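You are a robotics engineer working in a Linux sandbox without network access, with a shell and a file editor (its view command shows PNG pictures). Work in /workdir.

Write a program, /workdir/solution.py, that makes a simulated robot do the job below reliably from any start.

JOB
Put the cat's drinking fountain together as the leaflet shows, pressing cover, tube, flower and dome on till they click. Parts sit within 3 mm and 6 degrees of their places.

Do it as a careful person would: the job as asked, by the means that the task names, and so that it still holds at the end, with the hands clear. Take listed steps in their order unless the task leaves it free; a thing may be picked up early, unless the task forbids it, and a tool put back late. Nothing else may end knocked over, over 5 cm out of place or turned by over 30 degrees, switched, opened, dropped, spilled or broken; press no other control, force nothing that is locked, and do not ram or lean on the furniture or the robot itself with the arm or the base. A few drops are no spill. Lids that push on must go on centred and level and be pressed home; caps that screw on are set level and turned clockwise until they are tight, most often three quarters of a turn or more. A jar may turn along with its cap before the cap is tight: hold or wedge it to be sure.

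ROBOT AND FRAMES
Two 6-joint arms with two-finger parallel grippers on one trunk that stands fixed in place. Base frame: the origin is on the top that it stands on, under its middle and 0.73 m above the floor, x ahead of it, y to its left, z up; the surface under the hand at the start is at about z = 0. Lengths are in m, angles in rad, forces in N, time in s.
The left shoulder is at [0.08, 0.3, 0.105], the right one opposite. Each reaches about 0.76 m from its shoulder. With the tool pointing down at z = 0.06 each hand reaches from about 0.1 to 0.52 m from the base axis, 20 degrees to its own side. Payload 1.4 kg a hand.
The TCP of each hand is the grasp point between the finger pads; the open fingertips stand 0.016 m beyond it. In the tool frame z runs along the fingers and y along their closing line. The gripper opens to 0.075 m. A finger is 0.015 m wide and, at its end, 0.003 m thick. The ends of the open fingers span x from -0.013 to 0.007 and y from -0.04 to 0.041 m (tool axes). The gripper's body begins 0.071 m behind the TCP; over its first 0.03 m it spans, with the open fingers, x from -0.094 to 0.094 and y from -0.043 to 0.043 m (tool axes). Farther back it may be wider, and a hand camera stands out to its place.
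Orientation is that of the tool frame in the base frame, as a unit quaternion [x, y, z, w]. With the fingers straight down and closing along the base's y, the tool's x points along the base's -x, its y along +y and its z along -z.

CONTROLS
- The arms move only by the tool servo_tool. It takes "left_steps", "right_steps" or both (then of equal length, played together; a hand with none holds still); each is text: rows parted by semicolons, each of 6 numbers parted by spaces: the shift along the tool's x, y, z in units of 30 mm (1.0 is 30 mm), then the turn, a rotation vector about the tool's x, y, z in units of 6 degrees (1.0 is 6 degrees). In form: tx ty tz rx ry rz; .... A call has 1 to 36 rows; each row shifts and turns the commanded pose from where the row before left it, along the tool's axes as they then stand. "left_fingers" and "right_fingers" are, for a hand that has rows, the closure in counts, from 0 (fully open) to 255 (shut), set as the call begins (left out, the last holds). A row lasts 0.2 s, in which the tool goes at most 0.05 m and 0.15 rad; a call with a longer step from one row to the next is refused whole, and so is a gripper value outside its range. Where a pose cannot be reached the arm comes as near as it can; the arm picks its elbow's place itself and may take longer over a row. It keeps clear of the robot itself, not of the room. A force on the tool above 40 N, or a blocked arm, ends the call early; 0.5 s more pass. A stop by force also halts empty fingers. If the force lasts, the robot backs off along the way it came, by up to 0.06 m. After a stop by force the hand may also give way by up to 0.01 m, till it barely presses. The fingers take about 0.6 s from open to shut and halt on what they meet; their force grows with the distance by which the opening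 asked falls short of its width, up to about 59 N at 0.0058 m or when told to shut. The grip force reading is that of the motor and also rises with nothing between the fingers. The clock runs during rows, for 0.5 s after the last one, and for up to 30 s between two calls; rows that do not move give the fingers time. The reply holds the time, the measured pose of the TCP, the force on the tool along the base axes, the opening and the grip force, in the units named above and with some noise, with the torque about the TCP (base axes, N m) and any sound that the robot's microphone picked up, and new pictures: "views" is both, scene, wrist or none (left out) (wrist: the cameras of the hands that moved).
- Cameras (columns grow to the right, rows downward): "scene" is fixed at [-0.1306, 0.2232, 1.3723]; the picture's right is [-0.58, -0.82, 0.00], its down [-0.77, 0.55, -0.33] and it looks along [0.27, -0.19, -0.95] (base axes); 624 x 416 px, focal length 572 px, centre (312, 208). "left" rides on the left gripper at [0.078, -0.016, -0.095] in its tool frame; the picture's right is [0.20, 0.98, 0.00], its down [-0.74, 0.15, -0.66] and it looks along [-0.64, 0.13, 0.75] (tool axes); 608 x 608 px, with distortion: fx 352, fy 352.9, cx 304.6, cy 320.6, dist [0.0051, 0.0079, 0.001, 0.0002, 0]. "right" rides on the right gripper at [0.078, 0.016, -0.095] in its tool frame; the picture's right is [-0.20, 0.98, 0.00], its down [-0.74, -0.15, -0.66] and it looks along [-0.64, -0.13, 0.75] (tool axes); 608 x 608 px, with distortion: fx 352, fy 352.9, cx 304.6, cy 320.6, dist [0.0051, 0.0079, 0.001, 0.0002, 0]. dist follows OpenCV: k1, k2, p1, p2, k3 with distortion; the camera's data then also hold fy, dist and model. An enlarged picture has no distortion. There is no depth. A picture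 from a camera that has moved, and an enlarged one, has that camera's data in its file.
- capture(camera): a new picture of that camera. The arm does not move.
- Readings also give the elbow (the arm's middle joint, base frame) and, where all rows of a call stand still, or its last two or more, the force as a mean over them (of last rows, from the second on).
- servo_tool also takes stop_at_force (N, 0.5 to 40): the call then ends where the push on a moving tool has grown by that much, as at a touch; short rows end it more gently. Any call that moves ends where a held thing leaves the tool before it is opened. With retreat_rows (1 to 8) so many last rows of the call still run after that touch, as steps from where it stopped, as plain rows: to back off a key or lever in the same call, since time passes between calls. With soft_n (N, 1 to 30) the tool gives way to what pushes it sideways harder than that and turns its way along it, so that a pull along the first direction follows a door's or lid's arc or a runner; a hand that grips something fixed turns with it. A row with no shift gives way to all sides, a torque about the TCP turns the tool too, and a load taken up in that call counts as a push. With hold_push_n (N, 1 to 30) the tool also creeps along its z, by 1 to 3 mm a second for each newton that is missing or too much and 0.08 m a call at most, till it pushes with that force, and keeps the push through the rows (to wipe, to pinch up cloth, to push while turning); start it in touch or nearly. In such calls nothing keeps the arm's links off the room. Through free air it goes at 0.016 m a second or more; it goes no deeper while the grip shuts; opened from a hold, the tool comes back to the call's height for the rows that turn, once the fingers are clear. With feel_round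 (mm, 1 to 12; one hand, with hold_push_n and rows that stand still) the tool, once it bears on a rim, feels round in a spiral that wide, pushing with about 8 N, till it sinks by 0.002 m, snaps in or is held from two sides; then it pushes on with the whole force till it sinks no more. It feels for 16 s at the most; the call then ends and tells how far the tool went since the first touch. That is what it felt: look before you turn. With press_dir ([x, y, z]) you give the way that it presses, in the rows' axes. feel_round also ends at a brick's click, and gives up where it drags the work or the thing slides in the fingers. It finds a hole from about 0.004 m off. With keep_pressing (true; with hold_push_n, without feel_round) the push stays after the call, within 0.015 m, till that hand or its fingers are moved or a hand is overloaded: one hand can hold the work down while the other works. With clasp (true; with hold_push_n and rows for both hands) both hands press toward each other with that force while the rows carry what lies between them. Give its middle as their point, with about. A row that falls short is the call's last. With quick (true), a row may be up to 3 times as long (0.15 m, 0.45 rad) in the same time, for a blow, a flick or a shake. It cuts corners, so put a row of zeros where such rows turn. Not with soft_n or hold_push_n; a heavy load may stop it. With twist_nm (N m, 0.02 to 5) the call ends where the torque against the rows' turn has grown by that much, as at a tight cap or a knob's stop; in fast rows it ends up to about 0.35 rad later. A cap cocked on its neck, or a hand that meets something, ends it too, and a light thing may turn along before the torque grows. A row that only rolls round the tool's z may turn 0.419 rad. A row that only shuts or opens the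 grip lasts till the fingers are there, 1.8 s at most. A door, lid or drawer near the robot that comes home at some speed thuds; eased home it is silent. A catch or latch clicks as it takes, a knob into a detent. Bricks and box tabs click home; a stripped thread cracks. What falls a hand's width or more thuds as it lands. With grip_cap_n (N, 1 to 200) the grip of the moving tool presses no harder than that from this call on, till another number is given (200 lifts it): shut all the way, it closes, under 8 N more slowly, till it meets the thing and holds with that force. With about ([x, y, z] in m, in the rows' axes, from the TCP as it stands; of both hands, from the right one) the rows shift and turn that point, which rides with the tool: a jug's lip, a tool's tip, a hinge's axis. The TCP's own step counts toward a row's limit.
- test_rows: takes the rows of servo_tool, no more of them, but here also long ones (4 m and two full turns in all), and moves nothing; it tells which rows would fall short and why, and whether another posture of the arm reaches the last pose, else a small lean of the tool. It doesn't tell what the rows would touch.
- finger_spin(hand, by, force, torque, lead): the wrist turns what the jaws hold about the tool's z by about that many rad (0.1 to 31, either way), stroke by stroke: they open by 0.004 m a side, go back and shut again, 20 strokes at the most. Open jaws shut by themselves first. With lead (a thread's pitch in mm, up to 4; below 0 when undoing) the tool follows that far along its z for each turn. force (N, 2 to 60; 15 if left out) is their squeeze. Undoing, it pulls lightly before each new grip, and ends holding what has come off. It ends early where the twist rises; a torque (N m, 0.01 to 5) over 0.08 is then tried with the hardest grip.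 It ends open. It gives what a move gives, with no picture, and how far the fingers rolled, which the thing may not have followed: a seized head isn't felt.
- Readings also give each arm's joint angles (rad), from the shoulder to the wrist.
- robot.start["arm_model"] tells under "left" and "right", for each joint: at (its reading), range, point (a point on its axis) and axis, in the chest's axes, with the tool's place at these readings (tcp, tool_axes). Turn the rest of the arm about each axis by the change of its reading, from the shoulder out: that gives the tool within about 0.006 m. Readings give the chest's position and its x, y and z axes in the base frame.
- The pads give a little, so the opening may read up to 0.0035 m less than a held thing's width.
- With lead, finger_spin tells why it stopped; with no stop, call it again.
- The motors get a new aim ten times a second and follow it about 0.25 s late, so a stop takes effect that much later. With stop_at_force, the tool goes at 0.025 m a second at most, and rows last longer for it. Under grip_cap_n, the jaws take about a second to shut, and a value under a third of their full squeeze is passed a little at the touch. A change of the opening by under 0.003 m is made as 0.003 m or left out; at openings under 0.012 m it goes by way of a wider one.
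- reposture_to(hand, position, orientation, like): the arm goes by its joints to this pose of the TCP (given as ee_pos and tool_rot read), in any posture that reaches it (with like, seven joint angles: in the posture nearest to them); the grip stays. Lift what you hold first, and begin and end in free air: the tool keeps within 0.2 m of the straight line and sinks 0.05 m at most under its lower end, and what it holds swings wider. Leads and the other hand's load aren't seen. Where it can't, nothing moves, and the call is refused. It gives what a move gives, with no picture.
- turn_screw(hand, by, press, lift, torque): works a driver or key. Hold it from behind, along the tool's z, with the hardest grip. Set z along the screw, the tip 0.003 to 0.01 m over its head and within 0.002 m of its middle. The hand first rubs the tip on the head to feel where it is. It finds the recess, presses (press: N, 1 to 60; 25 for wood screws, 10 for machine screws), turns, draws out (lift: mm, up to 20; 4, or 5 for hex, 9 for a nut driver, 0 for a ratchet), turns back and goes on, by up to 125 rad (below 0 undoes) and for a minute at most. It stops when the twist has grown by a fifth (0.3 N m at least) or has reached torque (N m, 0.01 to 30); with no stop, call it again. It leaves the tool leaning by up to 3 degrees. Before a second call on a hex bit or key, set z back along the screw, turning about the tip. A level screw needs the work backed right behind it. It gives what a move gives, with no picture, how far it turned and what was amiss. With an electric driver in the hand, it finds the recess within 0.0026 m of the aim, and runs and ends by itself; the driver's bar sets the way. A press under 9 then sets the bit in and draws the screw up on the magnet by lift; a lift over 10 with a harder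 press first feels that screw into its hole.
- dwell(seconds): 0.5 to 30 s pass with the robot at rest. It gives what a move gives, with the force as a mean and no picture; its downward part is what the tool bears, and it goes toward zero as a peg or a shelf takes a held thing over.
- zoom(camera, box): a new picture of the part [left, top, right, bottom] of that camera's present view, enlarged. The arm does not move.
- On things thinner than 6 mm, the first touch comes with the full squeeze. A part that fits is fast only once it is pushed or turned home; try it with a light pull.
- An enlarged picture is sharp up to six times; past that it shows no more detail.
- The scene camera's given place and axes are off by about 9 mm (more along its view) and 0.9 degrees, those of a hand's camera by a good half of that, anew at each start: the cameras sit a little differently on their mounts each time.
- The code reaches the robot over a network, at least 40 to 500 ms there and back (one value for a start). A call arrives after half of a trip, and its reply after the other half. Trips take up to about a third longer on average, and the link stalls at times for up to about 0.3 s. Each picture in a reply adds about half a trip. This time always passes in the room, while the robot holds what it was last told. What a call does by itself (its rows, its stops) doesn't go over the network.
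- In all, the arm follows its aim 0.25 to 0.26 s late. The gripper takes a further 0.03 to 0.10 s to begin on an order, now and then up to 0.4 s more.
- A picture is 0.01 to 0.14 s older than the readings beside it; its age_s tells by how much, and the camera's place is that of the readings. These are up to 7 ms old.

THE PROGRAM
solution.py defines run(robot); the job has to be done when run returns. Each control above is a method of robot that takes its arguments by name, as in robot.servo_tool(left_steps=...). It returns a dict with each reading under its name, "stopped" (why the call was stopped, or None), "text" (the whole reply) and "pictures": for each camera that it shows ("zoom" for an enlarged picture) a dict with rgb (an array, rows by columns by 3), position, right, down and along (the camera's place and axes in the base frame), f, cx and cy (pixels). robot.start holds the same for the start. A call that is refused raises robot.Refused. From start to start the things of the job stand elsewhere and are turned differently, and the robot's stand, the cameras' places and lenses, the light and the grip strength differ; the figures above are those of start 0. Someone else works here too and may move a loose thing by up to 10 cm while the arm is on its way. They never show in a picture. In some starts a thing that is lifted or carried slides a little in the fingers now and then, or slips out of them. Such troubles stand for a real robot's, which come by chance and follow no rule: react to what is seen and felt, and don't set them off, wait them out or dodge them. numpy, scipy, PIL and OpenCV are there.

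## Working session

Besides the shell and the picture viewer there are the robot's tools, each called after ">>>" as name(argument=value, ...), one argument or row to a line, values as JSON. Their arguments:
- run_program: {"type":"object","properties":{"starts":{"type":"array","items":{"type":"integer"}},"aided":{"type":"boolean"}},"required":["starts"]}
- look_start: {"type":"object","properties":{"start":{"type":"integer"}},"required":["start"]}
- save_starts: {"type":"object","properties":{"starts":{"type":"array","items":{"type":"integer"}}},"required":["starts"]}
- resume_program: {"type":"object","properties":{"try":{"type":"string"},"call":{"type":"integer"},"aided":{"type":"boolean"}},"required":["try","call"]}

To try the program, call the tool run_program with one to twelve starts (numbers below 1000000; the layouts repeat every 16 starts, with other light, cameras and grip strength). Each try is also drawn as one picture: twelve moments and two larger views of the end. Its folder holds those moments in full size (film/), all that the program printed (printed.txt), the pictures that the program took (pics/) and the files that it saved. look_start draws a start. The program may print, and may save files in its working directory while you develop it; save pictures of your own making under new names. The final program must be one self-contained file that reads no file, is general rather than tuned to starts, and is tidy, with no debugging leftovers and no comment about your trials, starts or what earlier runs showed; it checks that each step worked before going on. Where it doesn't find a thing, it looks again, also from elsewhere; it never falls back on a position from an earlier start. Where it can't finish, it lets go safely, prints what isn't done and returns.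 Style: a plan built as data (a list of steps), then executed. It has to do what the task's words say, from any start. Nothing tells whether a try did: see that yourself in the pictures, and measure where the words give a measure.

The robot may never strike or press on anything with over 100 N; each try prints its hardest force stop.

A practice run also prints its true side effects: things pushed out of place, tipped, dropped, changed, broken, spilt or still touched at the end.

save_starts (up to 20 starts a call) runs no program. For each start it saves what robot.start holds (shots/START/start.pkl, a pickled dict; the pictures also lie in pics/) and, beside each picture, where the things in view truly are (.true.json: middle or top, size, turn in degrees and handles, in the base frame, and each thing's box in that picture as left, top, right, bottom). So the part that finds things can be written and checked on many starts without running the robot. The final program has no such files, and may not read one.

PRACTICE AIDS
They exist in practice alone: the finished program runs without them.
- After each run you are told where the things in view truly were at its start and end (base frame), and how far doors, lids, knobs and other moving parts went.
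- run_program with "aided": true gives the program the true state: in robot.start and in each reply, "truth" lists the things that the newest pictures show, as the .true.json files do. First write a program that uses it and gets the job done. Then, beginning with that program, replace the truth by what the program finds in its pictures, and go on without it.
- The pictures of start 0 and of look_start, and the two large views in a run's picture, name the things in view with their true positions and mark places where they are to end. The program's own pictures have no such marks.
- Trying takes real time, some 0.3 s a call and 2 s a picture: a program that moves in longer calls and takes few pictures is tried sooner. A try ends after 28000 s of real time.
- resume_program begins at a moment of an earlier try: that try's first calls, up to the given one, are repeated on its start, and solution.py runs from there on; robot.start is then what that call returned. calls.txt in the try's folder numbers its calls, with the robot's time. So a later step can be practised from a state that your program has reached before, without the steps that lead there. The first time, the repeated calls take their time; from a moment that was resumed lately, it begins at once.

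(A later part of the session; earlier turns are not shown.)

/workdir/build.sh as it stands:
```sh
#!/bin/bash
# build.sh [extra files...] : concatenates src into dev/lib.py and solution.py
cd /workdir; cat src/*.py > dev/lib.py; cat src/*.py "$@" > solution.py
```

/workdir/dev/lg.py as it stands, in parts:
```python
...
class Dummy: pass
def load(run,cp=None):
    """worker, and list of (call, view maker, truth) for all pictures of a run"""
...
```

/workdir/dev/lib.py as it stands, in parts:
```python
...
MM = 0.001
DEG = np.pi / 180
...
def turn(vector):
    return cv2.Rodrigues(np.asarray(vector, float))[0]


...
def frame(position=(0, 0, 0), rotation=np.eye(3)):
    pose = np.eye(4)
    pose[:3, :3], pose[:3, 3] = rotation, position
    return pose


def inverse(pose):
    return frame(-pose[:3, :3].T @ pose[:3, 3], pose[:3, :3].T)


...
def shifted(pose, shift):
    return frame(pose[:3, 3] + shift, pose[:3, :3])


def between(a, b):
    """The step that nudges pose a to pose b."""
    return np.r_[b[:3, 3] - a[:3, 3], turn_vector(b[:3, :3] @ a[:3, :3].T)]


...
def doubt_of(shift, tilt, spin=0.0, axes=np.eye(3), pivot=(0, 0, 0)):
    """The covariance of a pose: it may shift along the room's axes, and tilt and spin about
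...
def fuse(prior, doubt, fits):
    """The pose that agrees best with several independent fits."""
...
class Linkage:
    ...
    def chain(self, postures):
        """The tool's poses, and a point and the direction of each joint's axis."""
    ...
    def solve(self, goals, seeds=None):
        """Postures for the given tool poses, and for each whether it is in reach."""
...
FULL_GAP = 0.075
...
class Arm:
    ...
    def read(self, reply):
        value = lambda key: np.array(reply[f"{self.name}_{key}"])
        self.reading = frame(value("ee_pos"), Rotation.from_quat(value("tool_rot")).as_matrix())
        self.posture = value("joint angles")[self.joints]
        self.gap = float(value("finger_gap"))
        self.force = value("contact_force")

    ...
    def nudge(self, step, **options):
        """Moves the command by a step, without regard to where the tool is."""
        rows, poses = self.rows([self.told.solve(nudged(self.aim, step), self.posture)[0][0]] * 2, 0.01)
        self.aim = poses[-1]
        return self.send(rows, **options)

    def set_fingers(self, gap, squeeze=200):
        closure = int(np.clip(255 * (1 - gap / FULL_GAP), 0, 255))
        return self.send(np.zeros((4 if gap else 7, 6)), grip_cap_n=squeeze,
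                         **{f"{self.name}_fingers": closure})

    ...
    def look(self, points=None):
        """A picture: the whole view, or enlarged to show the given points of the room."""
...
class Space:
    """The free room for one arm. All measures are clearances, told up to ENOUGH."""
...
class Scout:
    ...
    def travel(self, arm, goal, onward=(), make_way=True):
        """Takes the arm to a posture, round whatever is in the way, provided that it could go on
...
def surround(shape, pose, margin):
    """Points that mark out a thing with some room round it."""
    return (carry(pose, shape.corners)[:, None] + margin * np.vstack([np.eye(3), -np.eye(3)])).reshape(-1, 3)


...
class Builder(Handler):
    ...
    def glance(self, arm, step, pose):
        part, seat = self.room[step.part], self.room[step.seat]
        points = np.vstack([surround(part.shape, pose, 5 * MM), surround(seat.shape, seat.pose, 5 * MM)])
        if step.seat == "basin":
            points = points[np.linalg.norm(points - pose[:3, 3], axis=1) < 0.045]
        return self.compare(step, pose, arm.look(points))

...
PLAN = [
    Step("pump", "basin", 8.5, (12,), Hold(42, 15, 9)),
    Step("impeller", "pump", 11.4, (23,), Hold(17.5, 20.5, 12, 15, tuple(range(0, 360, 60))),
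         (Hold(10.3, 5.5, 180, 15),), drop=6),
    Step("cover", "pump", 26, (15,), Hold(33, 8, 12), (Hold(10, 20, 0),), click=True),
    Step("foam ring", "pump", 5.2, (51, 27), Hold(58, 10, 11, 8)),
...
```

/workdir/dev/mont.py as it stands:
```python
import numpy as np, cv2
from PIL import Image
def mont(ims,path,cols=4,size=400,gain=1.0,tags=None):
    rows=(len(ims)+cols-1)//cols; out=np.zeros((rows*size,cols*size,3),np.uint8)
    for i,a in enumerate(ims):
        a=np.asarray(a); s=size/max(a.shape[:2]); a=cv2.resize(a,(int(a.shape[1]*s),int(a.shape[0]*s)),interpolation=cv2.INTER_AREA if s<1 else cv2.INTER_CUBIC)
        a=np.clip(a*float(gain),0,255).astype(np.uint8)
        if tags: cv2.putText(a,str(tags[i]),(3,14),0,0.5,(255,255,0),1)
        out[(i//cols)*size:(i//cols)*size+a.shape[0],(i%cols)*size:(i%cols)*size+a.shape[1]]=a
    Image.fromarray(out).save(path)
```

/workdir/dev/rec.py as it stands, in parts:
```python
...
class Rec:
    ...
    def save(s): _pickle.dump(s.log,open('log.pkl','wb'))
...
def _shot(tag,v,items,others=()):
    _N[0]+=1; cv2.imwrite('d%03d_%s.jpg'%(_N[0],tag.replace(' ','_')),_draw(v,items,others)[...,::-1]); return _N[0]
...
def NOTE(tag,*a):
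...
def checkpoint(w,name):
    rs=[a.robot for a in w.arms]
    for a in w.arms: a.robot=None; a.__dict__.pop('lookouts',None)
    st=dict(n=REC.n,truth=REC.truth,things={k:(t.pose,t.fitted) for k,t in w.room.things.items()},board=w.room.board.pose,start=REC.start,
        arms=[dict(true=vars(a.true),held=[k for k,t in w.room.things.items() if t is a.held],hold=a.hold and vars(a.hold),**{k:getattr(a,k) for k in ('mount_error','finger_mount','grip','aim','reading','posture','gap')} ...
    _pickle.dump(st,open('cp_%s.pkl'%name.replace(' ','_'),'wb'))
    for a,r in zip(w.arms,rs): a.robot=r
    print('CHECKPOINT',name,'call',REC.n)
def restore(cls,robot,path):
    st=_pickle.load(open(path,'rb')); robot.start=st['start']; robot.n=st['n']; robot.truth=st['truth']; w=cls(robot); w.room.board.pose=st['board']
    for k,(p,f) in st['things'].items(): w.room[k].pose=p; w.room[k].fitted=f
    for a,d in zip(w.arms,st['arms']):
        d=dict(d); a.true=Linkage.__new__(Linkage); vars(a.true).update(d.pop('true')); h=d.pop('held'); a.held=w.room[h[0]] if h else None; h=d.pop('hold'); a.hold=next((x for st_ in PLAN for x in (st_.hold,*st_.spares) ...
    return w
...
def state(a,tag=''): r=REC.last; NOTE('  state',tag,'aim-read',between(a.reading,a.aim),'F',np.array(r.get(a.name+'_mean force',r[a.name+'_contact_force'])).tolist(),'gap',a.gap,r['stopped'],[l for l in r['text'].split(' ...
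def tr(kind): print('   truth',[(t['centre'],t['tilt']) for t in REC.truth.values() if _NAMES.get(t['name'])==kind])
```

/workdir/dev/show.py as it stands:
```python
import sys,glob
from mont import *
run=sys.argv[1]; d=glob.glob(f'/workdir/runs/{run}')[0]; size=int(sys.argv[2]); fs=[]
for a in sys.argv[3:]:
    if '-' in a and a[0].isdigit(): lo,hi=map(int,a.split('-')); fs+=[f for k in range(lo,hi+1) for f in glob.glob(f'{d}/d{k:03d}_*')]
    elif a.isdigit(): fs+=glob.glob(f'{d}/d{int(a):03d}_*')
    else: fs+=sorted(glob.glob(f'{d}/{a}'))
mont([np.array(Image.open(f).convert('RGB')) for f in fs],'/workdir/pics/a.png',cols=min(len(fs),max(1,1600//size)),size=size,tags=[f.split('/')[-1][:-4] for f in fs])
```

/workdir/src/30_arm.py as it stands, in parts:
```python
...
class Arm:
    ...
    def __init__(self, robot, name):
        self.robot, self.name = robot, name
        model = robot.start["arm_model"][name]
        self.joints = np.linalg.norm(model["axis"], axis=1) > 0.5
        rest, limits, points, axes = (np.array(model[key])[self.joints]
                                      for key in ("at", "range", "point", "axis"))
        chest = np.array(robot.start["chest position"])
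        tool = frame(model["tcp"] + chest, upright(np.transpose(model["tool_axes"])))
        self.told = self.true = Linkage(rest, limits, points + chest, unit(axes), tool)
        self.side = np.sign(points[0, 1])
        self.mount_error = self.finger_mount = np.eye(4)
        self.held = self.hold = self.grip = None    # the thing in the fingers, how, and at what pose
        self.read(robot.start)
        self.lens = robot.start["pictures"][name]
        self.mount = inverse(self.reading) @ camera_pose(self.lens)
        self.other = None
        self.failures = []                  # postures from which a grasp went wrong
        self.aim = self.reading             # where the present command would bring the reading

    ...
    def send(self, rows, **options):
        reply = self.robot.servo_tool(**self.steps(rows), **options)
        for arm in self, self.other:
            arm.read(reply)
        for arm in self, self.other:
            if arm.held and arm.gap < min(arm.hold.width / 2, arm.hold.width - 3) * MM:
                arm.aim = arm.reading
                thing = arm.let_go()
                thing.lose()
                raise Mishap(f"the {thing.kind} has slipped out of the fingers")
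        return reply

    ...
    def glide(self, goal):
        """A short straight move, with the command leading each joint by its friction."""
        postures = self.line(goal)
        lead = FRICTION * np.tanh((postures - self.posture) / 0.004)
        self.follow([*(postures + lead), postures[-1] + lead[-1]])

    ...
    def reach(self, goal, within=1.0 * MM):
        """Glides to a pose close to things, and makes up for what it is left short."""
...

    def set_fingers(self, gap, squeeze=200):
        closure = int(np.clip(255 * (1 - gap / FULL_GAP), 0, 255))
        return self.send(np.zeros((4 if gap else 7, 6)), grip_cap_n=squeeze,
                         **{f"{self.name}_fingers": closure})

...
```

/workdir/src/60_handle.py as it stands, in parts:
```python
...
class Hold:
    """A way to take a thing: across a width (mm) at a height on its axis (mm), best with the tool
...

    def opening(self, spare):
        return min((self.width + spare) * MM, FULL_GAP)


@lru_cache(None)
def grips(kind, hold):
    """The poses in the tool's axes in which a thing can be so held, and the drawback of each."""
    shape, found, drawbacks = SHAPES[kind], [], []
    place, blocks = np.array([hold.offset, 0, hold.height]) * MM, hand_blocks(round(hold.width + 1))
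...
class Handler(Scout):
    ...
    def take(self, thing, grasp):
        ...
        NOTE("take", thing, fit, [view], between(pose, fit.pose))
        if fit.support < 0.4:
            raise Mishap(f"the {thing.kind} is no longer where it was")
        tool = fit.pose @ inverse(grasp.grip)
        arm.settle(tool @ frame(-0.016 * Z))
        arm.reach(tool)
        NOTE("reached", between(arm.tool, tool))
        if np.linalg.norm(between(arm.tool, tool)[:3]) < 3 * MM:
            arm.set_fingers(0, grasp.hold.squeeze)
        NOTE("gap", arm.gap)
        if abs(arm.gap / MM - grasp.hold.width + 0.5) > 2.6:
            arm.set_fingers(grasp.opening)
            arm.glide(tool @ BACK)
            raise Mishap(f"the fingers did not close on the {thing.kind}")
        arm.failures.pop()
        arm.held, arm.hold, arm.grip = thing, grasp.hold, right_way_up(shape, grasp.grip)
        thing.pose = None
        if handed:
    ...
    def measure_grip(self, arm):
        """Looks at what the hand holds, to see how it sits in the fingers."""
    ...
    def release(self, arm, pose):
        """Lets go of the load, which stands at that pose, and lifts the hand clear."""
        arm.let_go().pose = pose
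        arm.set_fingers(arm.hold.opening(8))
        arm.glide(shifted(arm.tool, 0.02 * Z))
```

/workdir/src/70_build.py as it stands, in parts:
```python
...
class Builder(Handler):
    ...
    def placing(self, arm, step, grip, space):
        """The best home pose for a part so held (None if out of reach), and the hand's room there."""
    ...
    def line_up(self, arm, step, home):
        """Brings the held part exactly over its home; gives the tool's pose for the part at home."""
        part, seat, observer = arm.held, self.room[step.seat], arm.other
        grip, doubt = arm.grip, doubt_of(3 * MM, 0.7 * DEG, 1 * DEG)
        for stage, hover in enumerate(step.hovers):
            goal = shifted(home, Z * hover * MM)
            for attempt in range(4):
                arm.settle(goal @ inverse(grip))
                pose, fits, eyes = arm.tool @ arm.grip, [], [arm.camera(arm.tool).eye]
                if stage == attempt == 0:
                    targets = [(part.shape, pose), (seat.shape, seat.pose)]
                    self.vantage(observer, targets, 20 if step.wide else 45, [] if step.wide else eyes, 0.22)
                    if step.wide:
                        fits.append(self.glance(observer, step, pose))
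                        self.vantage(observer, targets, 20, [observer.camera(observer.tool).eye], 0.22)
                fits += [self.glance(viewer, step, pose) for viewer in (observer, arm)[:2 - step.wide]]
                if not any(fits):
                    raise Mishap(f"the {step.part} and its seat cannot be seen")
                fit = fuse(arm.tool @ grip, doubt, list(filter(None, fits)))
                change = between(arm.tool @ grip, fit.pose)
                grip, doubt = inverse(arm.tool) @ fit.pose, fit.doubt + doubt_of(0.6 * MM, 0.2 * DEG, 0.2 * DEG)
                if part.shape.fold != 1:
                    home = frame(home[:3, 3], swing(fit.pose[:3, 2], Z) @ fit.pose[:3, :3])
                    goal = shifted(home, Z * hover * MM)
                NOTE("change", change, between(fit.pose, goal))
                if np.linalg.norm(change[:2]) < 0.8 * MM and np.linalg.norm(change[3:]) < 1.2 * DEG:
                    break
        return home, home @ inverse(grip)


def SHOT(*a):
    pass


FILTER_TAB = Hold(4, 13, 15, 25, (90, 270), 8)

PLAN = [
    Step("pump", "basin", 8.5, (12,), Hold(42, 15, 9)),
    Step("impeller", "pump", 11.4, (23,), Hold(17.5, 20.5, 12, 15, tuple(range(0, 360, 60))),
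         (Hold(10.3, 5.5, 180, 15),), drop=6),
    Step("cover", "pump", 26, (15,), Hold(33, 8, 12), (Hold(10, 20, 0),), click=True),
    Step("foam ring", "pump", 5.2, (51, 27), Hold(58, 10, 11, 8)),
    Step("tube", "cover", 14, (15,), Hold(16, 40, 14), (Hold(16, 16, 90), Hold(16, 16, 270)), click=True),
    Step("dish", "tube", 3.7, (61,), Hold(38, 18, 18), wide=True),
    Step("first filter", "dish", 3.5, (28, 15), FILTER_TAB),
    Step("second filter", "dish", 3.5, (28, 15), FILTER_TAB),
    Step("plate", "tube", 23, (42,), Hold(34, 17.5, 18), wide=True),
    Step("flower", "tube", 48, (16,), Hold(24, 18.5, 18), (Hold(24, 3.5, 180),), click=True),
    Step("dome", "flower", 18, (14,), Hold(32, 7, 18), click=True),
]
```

>>> resume_program(
  try="022_start1",
  call=320,
  aided=true,
)

```text
start 1: the program ran to its end; ended at 557 s after 11 calls; force stops 0; side effects: wf cover is still touched; picture: runs/023_start1/film.png
truly, at the start (base frame, m): cordless pump middle [0.263, 0.215, 0.024], turned 132.0 degrees; impeller middle [0.241, -0.109, 0.021], turned 37.0 degrees; foam ring middle [0.106, -0.119, 0.01], turned 18.0 degrees; filter dish middle [0.449, 0.222, 0.022], turned -22.0 degrees; carbon filter middle [0.243, 0.307, 0.019], turned 90.0 degrees; carbon filter middle [0.243, -0.337, 0.019], turned -90.0 degrees; drinking plate middle [0.4, -0.225, 0.021], turned -90.0 degrees; impeller cover middle [0.154, -0.246, 0.018], turned 13.0 degrees; riser tube middle [0.129, 0.225, 0.008], turned -100.0 degrees; flower spout middle [0.094, 0.08, 0.013], turned 105.0 degrees; flower dome middle [0.275, -0.22, 0.018], turned 74.0 degrees; fountain leaflet middle [0.632, -0.186, 0.133], turned -91.0 degrees; fountain basin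 middle [0.375, -0.015, 0.047], turned -90.0 degrees; drying board middle [0.33, -0.015, 0.012], turned -90.0 degrees; linen napkin middle [0.568, -0.602, 0.131], its own corners [[0.735, -0.441, 0.132], [0.431, -0.437, 0.134], [0.413, -0.744, 0.131], [0.718, -0.749, 0.131]], 100% lying open; badge stand leaflet middle [0.175, -0.309, -0.207], turned -180.0 degrees
truly, at the end (base frame, m): cordless pump middle [0.374, -0.015, 0.037], turned 82.0 degrees; impeller middle [0.375, -0.015, 0.047], turned -50.0 degrees; foam ring middle [0.106, -0.119, 0.01], turned 18.0 degrees; filter dish middle [0.449, 0.222, 0.022], turned -22.0 degrees; carbon filter middle [0.243, 0.307, 0.019], turned 90.0 degrees; carbon filter middle [0.243, -0.337, 0.019], turned -90.0 degrees; drinking plate middle [0.4, -0.225, 0.021], turned -90.0 degrees; impeller cover middle [0.375, -0.015, 0.061], turned -95.0 degrees; riser tube middle [0.129, 0.225, 0.008], turned -100.0 degrees; flower spout middle [0.094, 0.08, 0.013], turned 105.0 degrees; flower dome middle [0.275, -0.22, 0.018], turned 74.0 degrees; fountain basin middle [0.375, -0.015, 0.047], turned -90.0 degrees; drying board middle [0.33, -0.015, 0.012], turned -90.0 degrees; fountain leaflet middle [0.632, -0.186, 0.133], turned -91.0 degrees
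#321 t547   state squeeze aim-read [ -0.7  -0.8 -10.4   0.3   0.5  -0.3] F [5.19, -5.79, 6.29] gap 0.0319 None []
52.6
#322 t549 press 12 [ 0.5 -0.2  1.9  1.4  1.5 -0. ]
#322 t549   state  aim-read [ 0.3 -0.3 -8.3  1.2  1.4 -0.1] F [3.99, -4.07, 10.67] gap 0.0319 None ['heard: snap']
#323 t550 rest [ 0.5 -0.2  1.8  1.4  1.5 -0. ]
#323 t550   state  aim-read [ 0.3 -0.3 -8.4  1.2  1.4 -0.1] F [2.5, -2.61, 10.93] gap 0.0319 None []
#324 t551 rest [ 0.4 -0.1  1.8  1.5  1.4 -0. ]
#324 t551   state  aim-read [ 0.2 -0.2 -8.4  1.3  1.4 -0.1] F [2.5, -2.6, 10.76] gap 0.0319 None []
#325 t552 up [ 0.5 -0.1  1.6  1.5  1.4 -0. ]
#325 t552   state  aim-read [ 0.1  0.   4.8 -0.  -0.   0. ] F [-0.3, -0.6, 7.8] gap 0.0319 None []
#326 t553 up [ 0.7  0.1  1.5  1.5  1.4 -0. ]
#326 t553   state  aim-read [ 0.3  0.2  9.7 -0.  -0.   0. ] F [-3.4, 4.0, 2.4] gap 0.0319 None []
#327 t554 up [ 0.5  0.2  1.3  1.3  1.3 -0. ]
#327 t554   state  aim-read [ 0.1  0.3 14.5 -0.2 -0.1  0. ] F [-7.6, 7.9, 0.2] gap 0.0319 None []
#328 t555 up [ 0.3 -0.2  0.8  1.2  1.1 -0.1]
#328 t555   state  aim-read [-0.1 -0.1 19.1 -0.3 -0.3 -0. ] F [-5.1, 6.1, -1.4] gap 0.0319 None []
#329 t556 up [ 0.7  0.3 -0.   0.7  0.8  0. ]
#329 t556   state  aim-read [ 0.2  0.4 23.3 -0.8 -0.6  0.1] F [-4.2, 4.1, -1.6] gap 0.0319 None []
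#330 t557 up [ 0.4  0.1 -5.1  0.7  0.8  0. ]
#330 t557   state  aim-read [-0.1  0.1 23.2 -0.8 -0.6  0.1] F [-4.3, 4.3, -1.9] gap 0.0319 None []
#331 t557 compare right pic 1 0.85 158.158 0.64 132.7911 [ 1.1 -1.8 -5.3] [-0.2 -1.   0.9  0.6 -0.1  0. ]
   truth [([0.375, -0.015, 0.061], 1)]
   truth [([0.374, -0.015, 0.037], 1)]
   truth [([0.375, -0.015, 0.047], 0)]
```

```bash
cd /workdir/dev && cat > t30.py <<'E'
from lg import *
def rowsof(s): return np.array([[float(x) for x in r.split()] for r in s.split(';')])
T=[];D=[]
for run,cp in (('023_start1','022_start1/cp_cover_down.pkl'),('022_start1','017_start1/cp_impeller.pkl'),('017_start1','013_start1/cp_pump.pkl')):
    log=pickle.load(open(f'/workdir/runs/{run}/log.pkl','rb')); w=restore(Builder,Dummy(),'/workdir/runs/'+cp)
    for a in w.arms:
        last=None; aim=a.aim.copy()
        for name,kw,r in log[1:]:
            if name!='servo_tool': continue
            if a.name+'_steps' not in kw: continue
            for row in rowsof(kw[a.name+'_steps']): aim=aim@frame(row[:3]*.03,turn(row[3:]*6*DEG))
            a.read(r); qc=a.told.solve(aim,a.posture)[0][0]; q=a.told.solve(a.reading,a.posture)[0][0]
            tool,pts,ax=a.told.chain(q); J=np.c_[np.cross(ax,tool[:3,3]-pts),ax]
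            tau=-J@np.r_[r[a.name+'_contact_force'],r[a.name+'_ft_torque']]
            bad='hold_push_n' in kw or r['stopped'] or 'out of reach' in r['text']
            if last is not None and not bad: T.append(tau-last[0]); D.append(qc-q-last[1])
            last=(tau,qc-q)
            if run.startswith('023'): print((qc-q)*1e3,tau)
T=np.array(T);D=np.array(D); print(len(T))
for j in range(6):
    k=np.abs(D[:,j])<.05; s=(T[k,j]@D[k,j])/(D[k,j]@D[k,j]); print(j,round(s,1),np.corrcoef(T[k,j],D[k,j])[0,1].round(2),D[k,j].std().round(4))
E
python t30.py
```

```text
[  1.6  12.9  19.8 -23.   -2.9  -2.5] [-0.3  2.5  3.3  1.8  0.1  0. ]
[ -1.5  38.7 -31.8  25.4  -4.7  -2.5] [-0.   4.8  4.   1.   0.   0. ]
[ -1.5  38.8 -31.4  25.   -4.7  -2.5] [ 0.6  4.4  3.4  0.6 -0.2  0.1]
[ -0.7  38.6 -31.3  25.5  -2.6  -2. ] [ 0.2  4.1  3.2  0.7 -0.   0.1]
[ -0.9  38.6 -50.3  44.5  -2.7  -2.2] [-0.3  3.   1.9 -0.   0.1 -0.1]
[ -1.6  38.7 -69.9  64.   -2.8  -2.8] [ 0.2  0.7 -0.8 -1.3 -0.1 -0.1]
[ -1.8  33.8 -80.6  75.4  -3.8  -2.8] [-0.  -0.3 -2.7 -2.6  0.  -0.1]
[ -0.5  31.1 -94.2  87.5  -2.7  -2.5] [ 0.3 -0.9 -2.4 -1.9 -0.1 -0.1]
[ -2.6  22.6 -96.4  89.5  -4.9  -2.2] [-0.1 -0.9 -1.9 -1.4  0.  -0.1]
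[  -1.7   25.2 -100.3   90.7   -4.7   -1.3] [-0.1 -0.9 -1.9 -1.4  0.  -0.1]
109
0 26.4 0.3 0.0043
1 5.7 0.07 0.0092
2 58.2 0.37 0.009
3 -14.9 -0.11 0.0076
4 12.5 0.45 0.007
5 9.5 0.44 0.0058
```

```bash
cd /workdir && cat > dev/x4.py <<'E'
def run(robot):
    robot=Rec(robot); w=restore(Builder,robot,'/workdir/runs/022_start1/cp_cover_down.pkl'); home,tool=_pickle.load(open('/workdir/runs/022_start1/ht.pkl','rb'))
    try:
        step=PLAN[2]; a=w.arms[0]
        r=a.set_fingers(0,50); a0=a.aim
        for k in range(6):
            a.nudge(np.r_[0,0,-.008,0,0,0]); NOTE('dn',between(a.tool,tool)); state(a)
        tr('cover'); tr('basin')
        a.nudge(between(a.aim,tool@inverse(a.tool)@a.reading)); NOTE('back',between(a.tool,tool)); state(a)
        a.set_fingers(.04);  NOTE('open',between(a.tool,tool)); state(a)
        w.glance(a.other,step,home); tr('cover'); tr('pump'); tr('basin')
    finally: robot.save()
E
./build.sh dev/rec.py dev/x4.py
```

```text
(no output)
```

>>> resume_program(
  try="022_start1",
  call=320,
  aided=true,
)

```text
start 1: the program ran to its end; ended at 556 s after 10 calls; force stops 0; side effects: none; picture: runs/024_start1/film.png
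truly, at the start (base frame, m): cordless pump middle [0.263, 0.215, 0.024], turned 132.0 degrees; impeller middle [0.241, -0.109, 0.021], turned 37.0 degrees; foam ring middle [0.106, -0.119, 0.01], turned 18.0 degrees; filter dish middle [0.449, 0.222, 0.022], turned -22.0 degrees; carbon filter middle [0.243, 0.307, 0.019], turned 90.0 degrees; carbon filter middle [0.243, -0.337, 0.019], turned -90.0 degrees; drinking plate middle [0.4, -0.225, 0.021], turned -90.0 degrees; impeller cover middle [0.154, -0.246, 0.018], turned 13.0 degrees; riser tube middle [0.129, 0.225, 0.008], turned -100.0 degrees; flower spout middle [0.094, 0.08, 0.013], turned 105.0 degrees; flower dome middle [0.275, -0.22, 0.018], turned 74.0 degrees; fountain leaflet middle [0.632, -0.186, 0.133], turned -91.0 degrees; fountain basin middle [0.375, -0.015, 0.047], turned -90.0 degrees; drying board middle [0.33, -0.015, 0.012], turned -90.0 degrees; linen napkin middle [0.568, -0.602, 0.131], its own corners [[0.735, -0.441, 0.132], [0.431, -0.437, 0.134], [0.413, -0.744, 0.131], [0.718, -0.749, 0.131]], 100% lying open; badge stand leaflet middle [0.175, -0.309, -0.207], turned -180.0 degrees
truly, at the end (base frame, m): cordless pump middle [0.374, -0.014, 0.034], turned 82.0 degrees; foam ring middle [0.106, -0.119, 0.01], turned 18.0 degrees; filter dish middle [0.449, 0.222, 0.022], turned -22.0 degrees; carbon filter middle [0.243, 0.307, 0.019], turned 90.0 degrees; carbon filter middle [0.243, -0.337, 0.019], turned -90.0 degrees; drinking plate middle [0.4, -0.225, 0.021], turned -90.0 degrees; impeller cover middle [0.377, -0.017, 0.057], turned -95.0 degrees; riser tube middle [0.129, 0.225, 0.008], turned -100.0 degrees; flower spout middle [0.094, 0.08, 0.013], turned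 105.0 degrees; flower dome middle [0.275, -0.22, 0.018], turned 74.0 degrees; fountain basin middle [0.375, -0.015, 0.047], turned -90.0 degrees; drying board middle [0.33, -0.015, 0.012], turned -90.0 degrees; fountain leaflet middle [0.632, -0.186, 0.133], turned -91.0 degrees
#322 t548 dn [0.2 0.1 0.4 0.9 0.9 0. ]
#322 t548   state  aim-read [ -0.   -0.  -17.7   0.7   0.9  -0. ] F [4.8, -4.4, 8.5] gap 0.0319 None []
#323 t548 dn [ 0.2  0.   0.8  1.1  1.1 -0.1]
#323 t548   state  aim-read [ -0.1  -0.1 -25.3   0.8   1.1  -0.2] F [4.5, -4.3, 10.1] gap 0.0319 None []
#324 t550 dn [ 0.5 -0.4  2.1  1.6  1.5 -0. ]
#324 t550   state  aim-read [  0.3  -0.5 -32.1   1.3   1.5  -0.1] F [2.0, -2.4, 12.0] gap 0.0319 None ['heard: snap']
#325 t550 dn [0.6 0.  2.6 1.9 1.7 0. ]
#325 t550   state  aim-read [  0.4  -0.1 -39.7   1.6   1.7  -0.1] F [2.0, -2.2, 14.6] gap 0.0319 None []
#326 t551 dn [ 0.7  0.4  3.2  2.3  2.  -0.1]
#326 t551   state  aim-read [  0.5   0.3 -47.2   2.    2.   -0.2] F [2.5, -1.7, 16.7] gap 0.0319 None []
#327 t552 dn [ 0.4  0.4  3.8  2.5  2.4 -0.1]
#327 t552   state  aim-read [  0.2   0.3 -54.6   2.3   2.4  -0.1] F [-0.2, 0.6, 20.4] gap 0.0319 None []
   truth [([0.375, -0.015, 0.055], 1)]
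   truth [([0.375, -0.015, 0.047], 0)]
#328 t554 back [ 1.1 -1.1 -5.3  0.5  0.3 -0.1]
#328 t554   state  aim-read [ 1.2 -1.4 -5.1  0.5  0.3 -0.1] F [-4.8, 5.7, -2.5] gap 0.0319 None []
#329 t556 open [ 0.6 -0.8 -6.2  0.6  0.4 -0.1]
#329 t556   state  aim-read [ 0.7 -1.1 -6.   0.6  0.4 -0.1] F [-4.69, 4.53, -2.38] gap 0.0398 None []
#330 t556 compare right pic 1 0.81 217.8128 0.3 90.6367 [ 1.4  1.4 -2.2] [ 0.7  1.7  0.8  5.7  5.2 -0. ]
   truth [([0.377, -0.017, 0.057], 8)]
   truth [([0.374, -0.014, 0.034], 8)]
   truth [([0.375, -0.015, 0.047], 0)]
```

```bash
cd /workdir
python - <<'E'
import re
p='/workdir/src/30_arm.py'; s=open(p).read()
s=s.replace('''        self.failures = []                  # postures''','''        self.clicked = False                # whether a click has been heard in this arm's moves
        self.failures = []                  # postures''')
s=s.replace('''        for arm in self, self.other:
            arm.read(reply)
        for arm in self, self.other:
            if arm.held''','''        self.clicked |= "snap" in str(reply.get("heard"))
        for arm in self, self.other:
            arm.read(reply)
        for arm in self, self.other:
            if arm.held''')
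s=s.replace('''    def set_fingers(self''','''    def push(self, force):
        """Presses straight down with that force."""
        self.send(np.zeros((10, 6)), hold_push_n=force, press_dir=(-Z @ self.tool[:3, :3]).tolist())

    def unload(self):
        """Eases a downward push off without lifting anything."""
        for _ in range(12):
            self.aim = self.reading
            if self.force[2] < 4:
                break
            self.nudge(np.r_[0, 0, max(4, 1.3 * (self.force[2] - 4)) * MM, 0, 0, 0])

    def set_fingers(self''')
open(p,'w').write(s)
p='/workdir/src/70_build.py'; s=open(p).read()
s=s.replace('''        return home, home @ inverse(grip)

''','''        return home, home @ inverse(grip)

    def press_home(self, arm, step):
        """Pushes the held part down, ever harder, till it clicks."""
        arm.set_fingers(0, FIRM)
        for force in PUSHES:
            if not arm.clicked:
                arm.push(force)
                NOTE("push", force, arm.clicked, arm.force.tolist())
        arm.unload()

    def install(self, arm, step):
        """Takes the held part to its place, sets or presses it down and lets go."""
        home = self.placing(arm, step, arm.grip, Space(self.room, arm, alone=True))[0]
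        tool = shifted(home, Z * step.drop * MM) @ inverse(arm.grip)
        over = shifted(tool, Z * (step.hovers[0] - step.drop + 3) * MM)
        self.travel(arm, arm.true.solve(over)[0][0], [tool])
        self.measure_grip(arm)
        home, tool = self.line_up(arm, step, home)
        arm.clicked = False
        arm.glide(shifted(tool, Z * step.drop * MM))
        NOTE("down", between(arm.tool, tool), arm.force.tolist())
        if step.click:
            self.press_home(arm, step)
        elif not step.drop:
            arm.nudge(np.r_[0, 0, -5 * MM, 0, 0, 0])
        NOTE("set", between(arm.tool, tool), arm.force.tolist())
        self.release(arm, home)
        self.check(arm, step)

    def check(self, arm, step):
        """Makes sure that a part that has been let go sits in its place."""
        part = self.room[step.part]
        fits = [self.glance(viewer, step, part.pose) for viewer in (arm.other, arm)]
        fit = fuse(part.pose, doubt_of(5 * MM, 5 * DEG, 5 * DEG), list(filter(None, fits)))
        NOTE("check", between(part.pose, fit.pose), arm.clicked)
        part.fitted = True

''')
s=s.replace('''FILTER_TAB =''','''FIRM = 50                           # N of squeeze on a part that is pressed home
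PUSHES = (12, 17, 22, 26, 30, 30)   # N
FILTER_TAB =''')
open(p,'w').write(s)
p='/workdir/src/60_handle.py'; s=open(p).read()
s=s.replace('''        arm.glide(shifted(arm.tool, 0.02 * Z))''','''        arm.reach(shifted(arm.tool, 0.022 * Z), 6 * MM)
        arm.aim = arm.reading''')
open(p,'w').write(s)
E
cat > dev/x4.py <<'E'
def tryit(f,*a):
    for k in range(3):
        try: return f(*a)
        except Mishap as e: NOTE('MISHAP',str(e))
    raise Exception('gave up')
def run(robot):
    robot=Rec(robot); w=restore(Builder,robot,'/workdir/runs/022_start1/cp_cover_down.pkl'); home,tool=_pickle.load(open('/workdir/runs/022_start1/ht.pkl','rb'))
    try:
        step=PLAN[2]; a=w.arms[0]
        w.press_home(a,step); NOTE('set',between(a.tool,tool),a.force.tolist()); w.release(a,home); w.check(a,step); tr('cover'); tr('pump'); checkpoint(w,'cover')
        step=PLAN[3]; a=tryit(w.fetch,step); checkpoint(w,'foam held'); w.install(a,step); tr('foam ring'); checkpoint(w,'foam')
    finally: robot.save()
E
./build.sh dev/rec.py dev/x4.py
```

```text
(no output)
```

>>> resume_program(
  try="022_start1",
  call=320,
  aided=true,
)

```text
start 1: the program crashed; ended at 776 s after 81 calls; force stops 0; side effects: none; picture: runs/025_start1/film.png
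truly, at the start (base frame, m): cordless pump middle [0.263, 0.215, 0.024], turned 132.0 degrees; impeller middle [0.241, -0.109, 0.021], turned 37.0 degrees; foam ring middle [0.106, -0.119, 0.01], turned 18.0 degrees; filter dish middle [0.449, 0.222, 0.022], turned -22.0 degrees; carbon filter middle [0.243, 0.307, 0.019], turned 90.0 degrees; carbon filter middle [0.243, -0.337, 0.019], turned -90.0 degrees; drinking plate middle [0.4, -0.225, 0.021], turned -90.0 degrees; impeller cover middle [0.154, -0.246, 0.018], turned 13.0 degrees; riser tube middle [0.129, 0.225, 0.008], turned -100.0 degrees; flower spout middle [0.094, 0.08, 0.013], turned 105.0 degrees; flower dome middle [0.275, -0.22, 0.018], turned 74.0 degrees; fountain leaflet middle [0.632, -0.186, 0.133], turned -91.0 degrees; fountain basin middle [0.375, -0.015, 0.047], turned -90.0 degrees; drying board middle [0.33, -0.015, 0.012], turned -90.0 degrees; linen napkin middle [0.568, -0.602, 0.131], its own corners [[0.735, -0.441, 0.132], [0.431, -0.437, 0.134], [0.413, -0.744, 0.131], [0.718, -0.749, 0.131]], 100% lying open; badge stand leaflet middle [0.175, -0.309, -0.207], turned -180.0 degrees
truly, at the end (base frame, m): cordless pump middle [0.375, -0.015, 0.032], turned 82.0 degrees; foam ring middle [0.106, -0.12, 0.01], turned 18.0 degrees; filter dish middle [0.449, 0.222, 0.022], turned -22.0 degrees; carbon filter middle [0.243, 0.307, 0.019], turned 90.0 degrees; carbon filter middle [0.243, -0.337, 0.019], turned -90.0 degrees; drinking plate middle [0.4, -0.225, 0.021], turned -90.0 degrees; impeller cover middle [0.375, -0.015, 0.055], turned -95.0 degrees; riser tube middle [0.129, 0.225, 0.008], turned -100.0 degrees; flower spout middle [0.094, 0.08, 0.013], turned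 105.0 degrees; flower dome middle [0.275, -0.22, 0.018], turned 74.0 degrees; drying board middle [0.33, -0.015, 0.012], turned -90.0 degrees; fountain basin middle [0.375, -0.015, 0.047], turned -90.0 degrees; badge stand leaflet middle [0.175, -0.309, -0.207], turned -180.0 degrees
#322 t549 push 12 True [2.6, -2.3, 11.1]
#323 t550 set [ 0.5 -0.2  1.7  1.5  1.4 -0. ] [-3.2, 3.4, 3.3]
#328 t555 compare right pic 1 0.81 271.3177 0.65 99.4047 [ 1.3 -1.7  0.2] [-0.2 -0.9  0.8  0.2 -0.1  0. ]
#329 t555 compare left pic 2 0.83 341.4085 0.73 103.95 [ 0.8 -1.5 -1.8] [-0.   0.   0.2 -0.4 -0.2 -0. ]
#329 t555 check [ 0.  -0.   0.1 -0.1 -0.1  0. ] True
   truth [([0.375, -0.015, 0.055], 0)]
   truth [([0.375, -0.015, 0.032], 0)]
CHECKPOINT cover call 329
#335 t572 inspect foam ring sup 0.95 n287 err[ 0.7 -1.  -0.6] tilt 0.2/0 pic 3
#343 t608 take foam ring sup 0.94 n294 err[-0.4  0.2  1.4] tilt 0.5/0 pic 4 [-1.2  1.1  2.1 -0.4  0.5 -0. ]
#350 t620 reached [ 0.4 -0.8  2.2 -0.4 -0.1 -0.1]
#351 t623 gap 0.0416
#353 t626 MISHAP the fingers did not close on the foam ring
#361 t648 inspect foam ring sup 0.92 n244 err[-1.1 -0.7  0.6] tilt 0.2/0 pic 5
#368 t682 take foam ring sup 0.94 n293 err[-0.1  0.7  1.3] tilt 0.3/0 pic 6 [ 1.1  1.4  0.7 -0.2 -0.4  0. ]
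#373 t692 reached [-0.7  0.5  0.2  0.2  0.   0. ]
#374 t696 gap 0.0419
#376 t699 MISHAP the fingers did not close on the foam ring
#382 t706 inspect foam ring sup 0.94 n257 err[-0.8 -0.2  1.7] tilt 0.8/0 pic 7
#396 t765 take foam ring sup 0.95 n292 err[ 0.9 -0.8 -0.6] tilt 0.1/0 pic 8 [ 1.8 -0.6 -2.2  0.1 -0.8  0. ]
#398 t769 reached [ 0.7  0.1  0.1  0.  -0.2  0.2]
#399 t772 gap 0.0446
#401 t776 MISHAP the fingers did not close on the foam ring
Traceback (most recent call last):
  File "solution.py", line 2082, in run
    step=PLAN[3]; a=tryit(w.fetch,step); checkpoint(w,'foam held'); w.install(a,step); tr('foam ring'); checkpoint(w,'foam')
                    ~~~~~^^^^^^^^^^^^^^
  File "solution.py", line 2076, in tryit
    raise Exception('gave up')
Exception: gave up
```

```bash
cd /workdir && cat >> dev/rec.py <<'E'
def resume(robot,path,n=None):
    now=robot.start; robot=Rec(robot); w=restore(Builder,robot,'/workdir/runs/'+path+'.pkl')
    if n:
        robot.n=n
        for a in w.arms: a.read(now); a.aim=a.reading
    return robot,w
def tryit(f,*a):
    for k in range(3):
        try: return f(*a)
        except Mishap as e: NOTE('MISHAP',str(e))
    raise Exception('gave up')
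def snap(a,pts,tag='snap'): v=a.look(pts); print('pic',_shot(tag,v,[])); return v
E
cat > dev/x4.py <<'E'
def run(robot):
    robot,w=resume(robot,'025_start1/cp_cover',373)
    try:
        th=w.room['foam ring']; a=w.arms[1]; P=surround(th.shape,th.pose,.008); snap(a,P)
        for g in (.057,.054,.050):
            r=a.set_fingers(g); print(a.gap,r['right_grip_force']); snap(a,P)
        r=a.set_fingers(.061); print(a.gap); r=a.set_fingers(.0565); print(a.gap,r['right_grip_force'])
        a.glide(shifted(a.tool,Z*.03)); snap(a,P+Z*.03); tr('foam ring')
    finally: robot.save()
E
./build.sh dev/rec.py dev/x4.py
```

```text
(no output)
```

>>> resume_program(
  try="025_start1",
  call=373,
  aided=true,
)

```text
start 1: the program crashed; ended at 700 s after 9 calls; force stops 0; side effects: none; picture: runs/026_start1/film.png
truly, at the start (base frame, m): cordless pump middle [0.263, 0.215, 0.024], turned 132.0 degrees; impeller middle [0.241, -0.109, 0.021], turned 37.0 degrees; foam ring middle [0.106, -0.119, 0.01], turned 18.0 degrees; filter dish middle [0.449, 0.222, 0.022], turned -22.0 degrees; carbon filter middle [0.243, 0.307, 0.019], turned 90.0 degrees; carbon filter middle [0.243, -0.337, 0.019], turned -90.0 degrees; drinking plate middle [0.4, -0.225, 0.021], turned -90.0 degrees; impeller cover middle [0.154, -0.246, 0.018], turned 13.0 degrees; riser tube middle [0.129, 0.225, 0.008], turned -100.0 degrees; flower spout middle [0.094, 0.08, 0.013], turned 105.0 degrees; flower dome middle [0.275, -0.22, 0.018], turned 74.0 degrees; fountain leaflet middle [0.632, -0.186, 0.133], turned -91.0 degrees; fountain basin middle [0.375, -0.015, 0.047], turned -90.0 degrees; drying board middle [0.33, -0.015, 0.012], turned -90.0 degrees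; linen napkin middle [0.568, -0.602, 0.131], its own corners [[0.735, -0.441, 0.132], [0.431, -0.437, 0.134], [0.413, -0.744, 0.131], [0.718, -0.749, 0.131]], 100% lying open; badge stand leaflet middle [0.175, -0.309, -0.207], turned -180.0 degrees
truly, at the end (base frame, m): cordless pump middle [0.375, -0.015, 0.032], turned 82.0 degrees; foam ring middle [0.106, -0.119, 0.01], turned 18.0 degrees; filter dish middle [0.449, 0.222, 0.022], turned -22.0 degrees; carbon filter middle [0.243, 0.307, 0.019], turned 90.0 degrees; carbon filter middle [0.243, -0.337, 0.019], turned -90.0 degrees; drinking plate middle [0.4, -0.225, 0.021], turned -90.0 degrees; impeller cover middle [0.375, -0.015, 0.055], turned -95.0 degrees; riser tube middle [0.129, 0.225, 0.008], turned -100.0 degrees; flower spout middle [0.094, 0.08, 0.013], turned 105.0 degrees; flower dome middle [0.275, -0.22, 0.018], turned 74.0 degrees; drying board middle [0.33, -0.015, 0.012], turned -90.0 degrees; fountain basin middle [0.375, -0.015, 0.047], turned -90.0 degrees; badge stand leaflet middle [0.175, -0.309, -0.207], turned -180.0 degrees; fountain leaflet middle [0.632, -0.186, 0.133], turned -91.0 degrees; linen napkin middle [0.568, -0.602, 0.131], its own corners [[0.735, -0.441, 0.132], [0.431, -0.437, 0.134], [0.413, -0.744, 0.131], [0.718, -0.749, 0.131]], 100% lying open
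pic 1
0.0574 0.2
pic 2
0.0545 0.0
pic 3
0.0506 0.1
pic 4
0.0616
0.0565 0.0
Traceback (most recent call last):
  File "solution.py", line 2091, in run
    a.glide(shifted(a.tool,Z*.03)); snap(a,P+Z*.03); tr('foam ring')
    ~~~~~~~^^^^^^^^^^^^^^^^^^^^^^^
  File "solution.py", line 774, in glide
    postures = self.line(goal)
  File "solution.py", line 769, in line
    raise Mishap(f"the {self.name} arm cannot reach where it should go")
<run_path>.Mishap: the right arm cannot reach where it should go
```

```bash
cd /workdir/dev && python show.py '026_*' 400 1-5
```

```text
(no output)
```

View /workdir/pics/a.png

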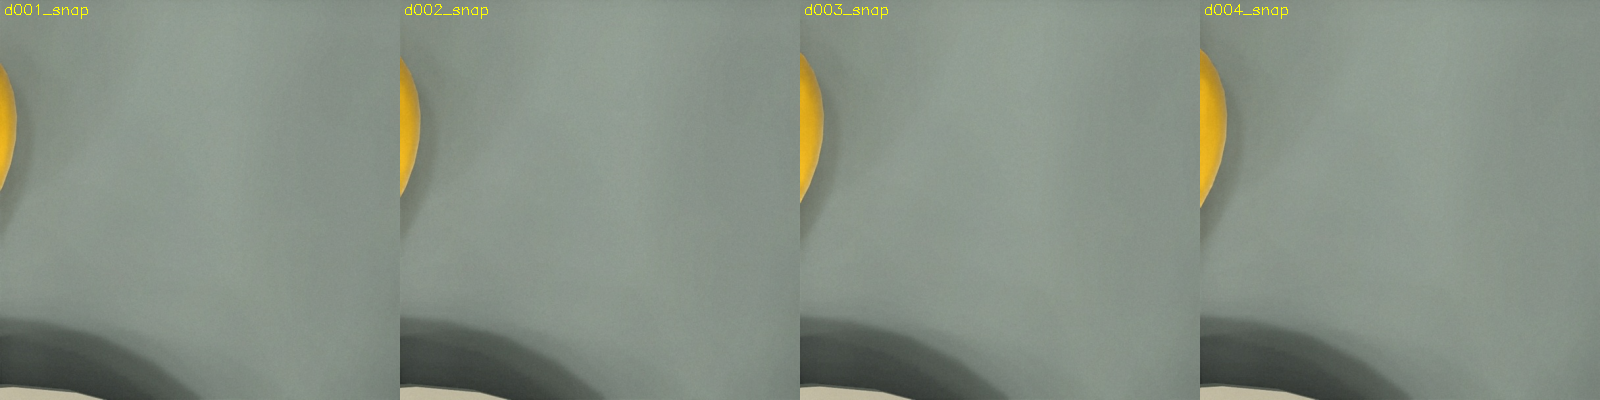

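```bash
cd /workdir && ls runs | tail -3 && python - <<'E'
import pickle
log=pickle.load(open('runs/025_start1/log.pkl','rb'))
for i,(n,kw,r) in enumerate(log):
    if i+320 in (350,351,373,374,398,399): print(i+320,n,list(kw),r['left_ee_pos'],r['right_ee_pos'],r['left_finger_gap'],r['right_finger_gap'],r['left_grip_force'],r['right_grip_force'])
E
tail -3 runs/025_start1/calls.txt | cut -c1-150
```

```text
024_start1
025_start1
026_start1
350 servo_tool ['left_steps'] [0.0979, -0.1271, 0.03] [0.3186, -0.322, 0.1607] 0.0738 0.0236 0.0 0.0
351 servo_tool ['left_steps', 'grip_cap_n', 'left_fingers'] [0.0977, -0.1271, 0.03] [0.3187, -0.322, 0.1608] 0.0416 0.0236 11.5 0.1
373 servo_tool ['left_steps'] [0.0973, -0.1299, 0.0321] [0.3198, -0.3216, 0.1614] 0.074 0.0236 0.0 0.0
374 servo_tool ['left_steps', 'grip_cap_n', 'left_fingers'] [0.0986, -0.1288, 0.029] [0.3199, -0.3216, 0.1615] 0.0419 0.0236 9.4 0.0
398 servo_tool ['right_steps'] [0.3217, 0.324, 0.1573] [0.0972, -0.1081, 0.0283] 0.0742 0.0745 0.0 0.1
399 servo_tool ['right_steps', 'grip_cap_n', 'right_fingers'] [0.3216, 0.324, 0.1573] [0.0968, -0.1087, 0.027] 0.0742 0.0446 0.1 3.2
399 772.5 s servo_tool
400 774.2 s servo_tool
401 775.8 s servo_tool
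```

```bash
cd /workdir && sed -i "s/a=w.arms\[1\]; P=/a=w.arms[0]; P=/; s/right_grip_force/left_grip_force/g" dev/x4.py && ./build.sh dev/rec.py dev/x4.py
```

```text
(no output)
```

>>> resume_program(
  try="025_start1",
  call=373,
  aided=true,
)

```text
start 1: the program ran to its end; ended at 700 s after 11 calls; force stops 0; side effects: wf foam is still touched; picture: runs/027_start1/film.png
truly, at the start (base frame, m): cordless pump middle [0.263, 0.215, 0.024], turned 132.0 degrees; impeller middle [0.241, -0.109, 0.021], turned 37.0 degrees; foam ring middle [0.106, -0.119, 0.01], turned 18.0 degrees; filter dish middle [0.449, 0.222, 0.022], turned -22.0 degrees; carbon filter middle [0.243, 0.307, 0.019], turned 90.0 degrees; carbon filter middle [0.243, -0.337, 0.019], turned -90.0 degrees; drinking plate middle [0.4, -0.225, 0.021], turned -90.0 degrees; impeller cover middle [0.154, -0.246, 0.018], turned 13.0 degrees; riser tube middle [0.129, 0.225, 0.008], turned -100.0 degrees; flower spout middle [0.094, 0.08, 0.013], turned 105.0 degrees; flower dome middle [0.275, -0.22, 0.018], turned 74.0 degrees; fountain leaflet middle [0.632, -0.186, 0.133], turned -91.0 degrees; fountain basin middle [0.375, -0.015, 0.047], turned -90.0 degrees; drying board middle [0.33, -0.015, 0.012], turned -90.0 degrees; linen napkin middle [0.568, -0.602, 0.131], its own corners [[0.735, -0.441, 0.132], [0.431, -0.437, 0.134], [0.413, -0.744, 0.131], [0.718, -0.749, 0.131]], 100% lying open; badge stand leaflet middle [0.175, -0.309, -0.207], turned -180.0 degrees
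truly, at the end (base frame, m): foam ring middle [0.106, -0.118, 0.033], turned 18.0 degrees; filter dish middle [0.449, 0.222, 0.022], turned -22.0 degrees; carbon filter middle [0.243, 0.307, 0.019], turned 90.0 degrees; carbon filter middle [0.243, -0.337, 0.019], turned -90.0 degrees; drinking plate middle [0.4, -0.225, 0.021], turned -90.0 degrees; impeller cover middle [0.375, -0.015, 0.055], turned -95.0 degrees; riser tube middle [0.129, 0.225, 0.008], turned -100.0 degrees; flower spout middle [0.094, 0.08, 0.013], turned 105.0 degrees; flower dome middle [0.275, -0.22, 0.018], turned 74.0 degrees; drying board middle [0.33, -0.015, 0.012], turned -90.0 degrees; fountain basin middle [0.375, -0.015, 0.047], turned -90.0 degrees; fountain leaflet middle [0.632, -0.186, 0.133], turned -91.0 degrees; badge stand leaflet middle [0.175, -0.309, -0.207], turned -180.0 degrees; linen napkin middle [0.568, -0.602, 0.131], its own corners [[0.735, -0.441, 0.132], [0.431, -0.437, 0.134], [0.413, -0.744, 0.131], [0.718, -0.749, 0.131]], 100% lying open
pic 1
0.0571 0.2
pic 2
0.0533 1.0
pic 3
0.0493 1.3
pic 4
0.0616
0.0565 0.3
pic 5
   truth [([0.106, -0.118, 0.033], 0)]
```

```bash
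cd /workdir/dev && python show.py '027_*' 320 1-5
```

```text
(no output)
```

View /workdir/pics/a.png

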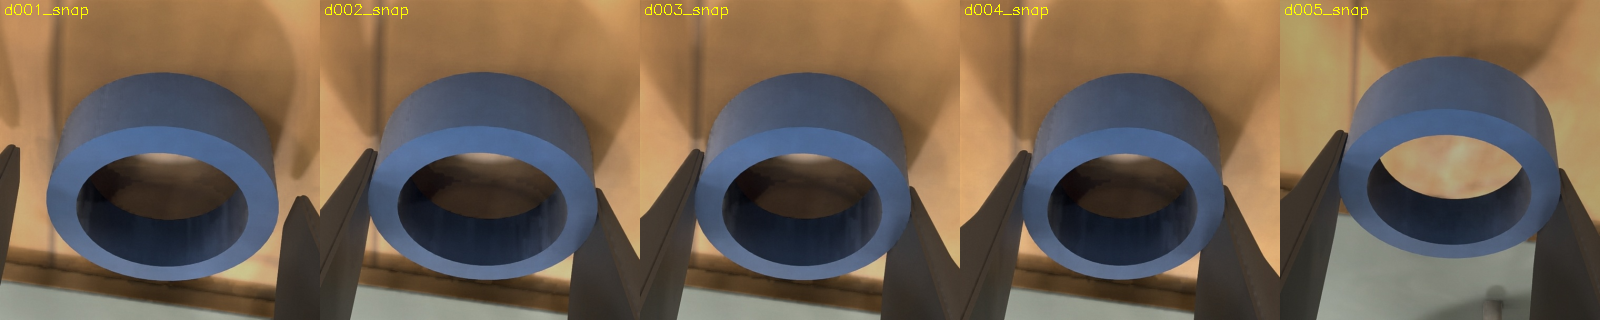

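```bash
cd /workdir
python - <<'E'
p='/workdir/src/60_handle.py'; s=open(p).read()
s=s.replace('''            arm.set_fingers(0, grasp.hold.squeeze)
''','''            arm.set_fingers(*grasp.hold.closing)
''')
s=s.replace('''    def opening(self, spare):
        return min((self.width + spare) * MM, FULL_GAP)
''','''    def opening(self, spare):
        return min((self.width + spare) * MM, FULL_GAP)

    @property
    def closing(self):
        """The gap to ask for and the limit of the squeeze; a soft thing is only just dented."""
        return (0, self.squeeze) if self.squeeze else (self.opening(-2), 200)
''')
open(p,'w').write(s)
p='/workdir/src/70_build.py'; s=open(p).read()
s=s.replace("Hold(58, 10, 11, 8)","Hold(58, 10, 11, 0)")
open(p,'w').write(s)
E
cat > dev/x4.py <<'E'
def run(robot):
    robot,w=resume(robot,'025_start1/cp_cover')
    try:
        step=PLAN[3]; a=tryit(w.fetch,step); checkpoint(w,'foam held'); w.install(a,step); tr('foam ring'); checkpoint(w,'foam')
    finally: robot.save()
E
./build.sh dev/rec.py dev/x4.py
```

```text
(no output)
```

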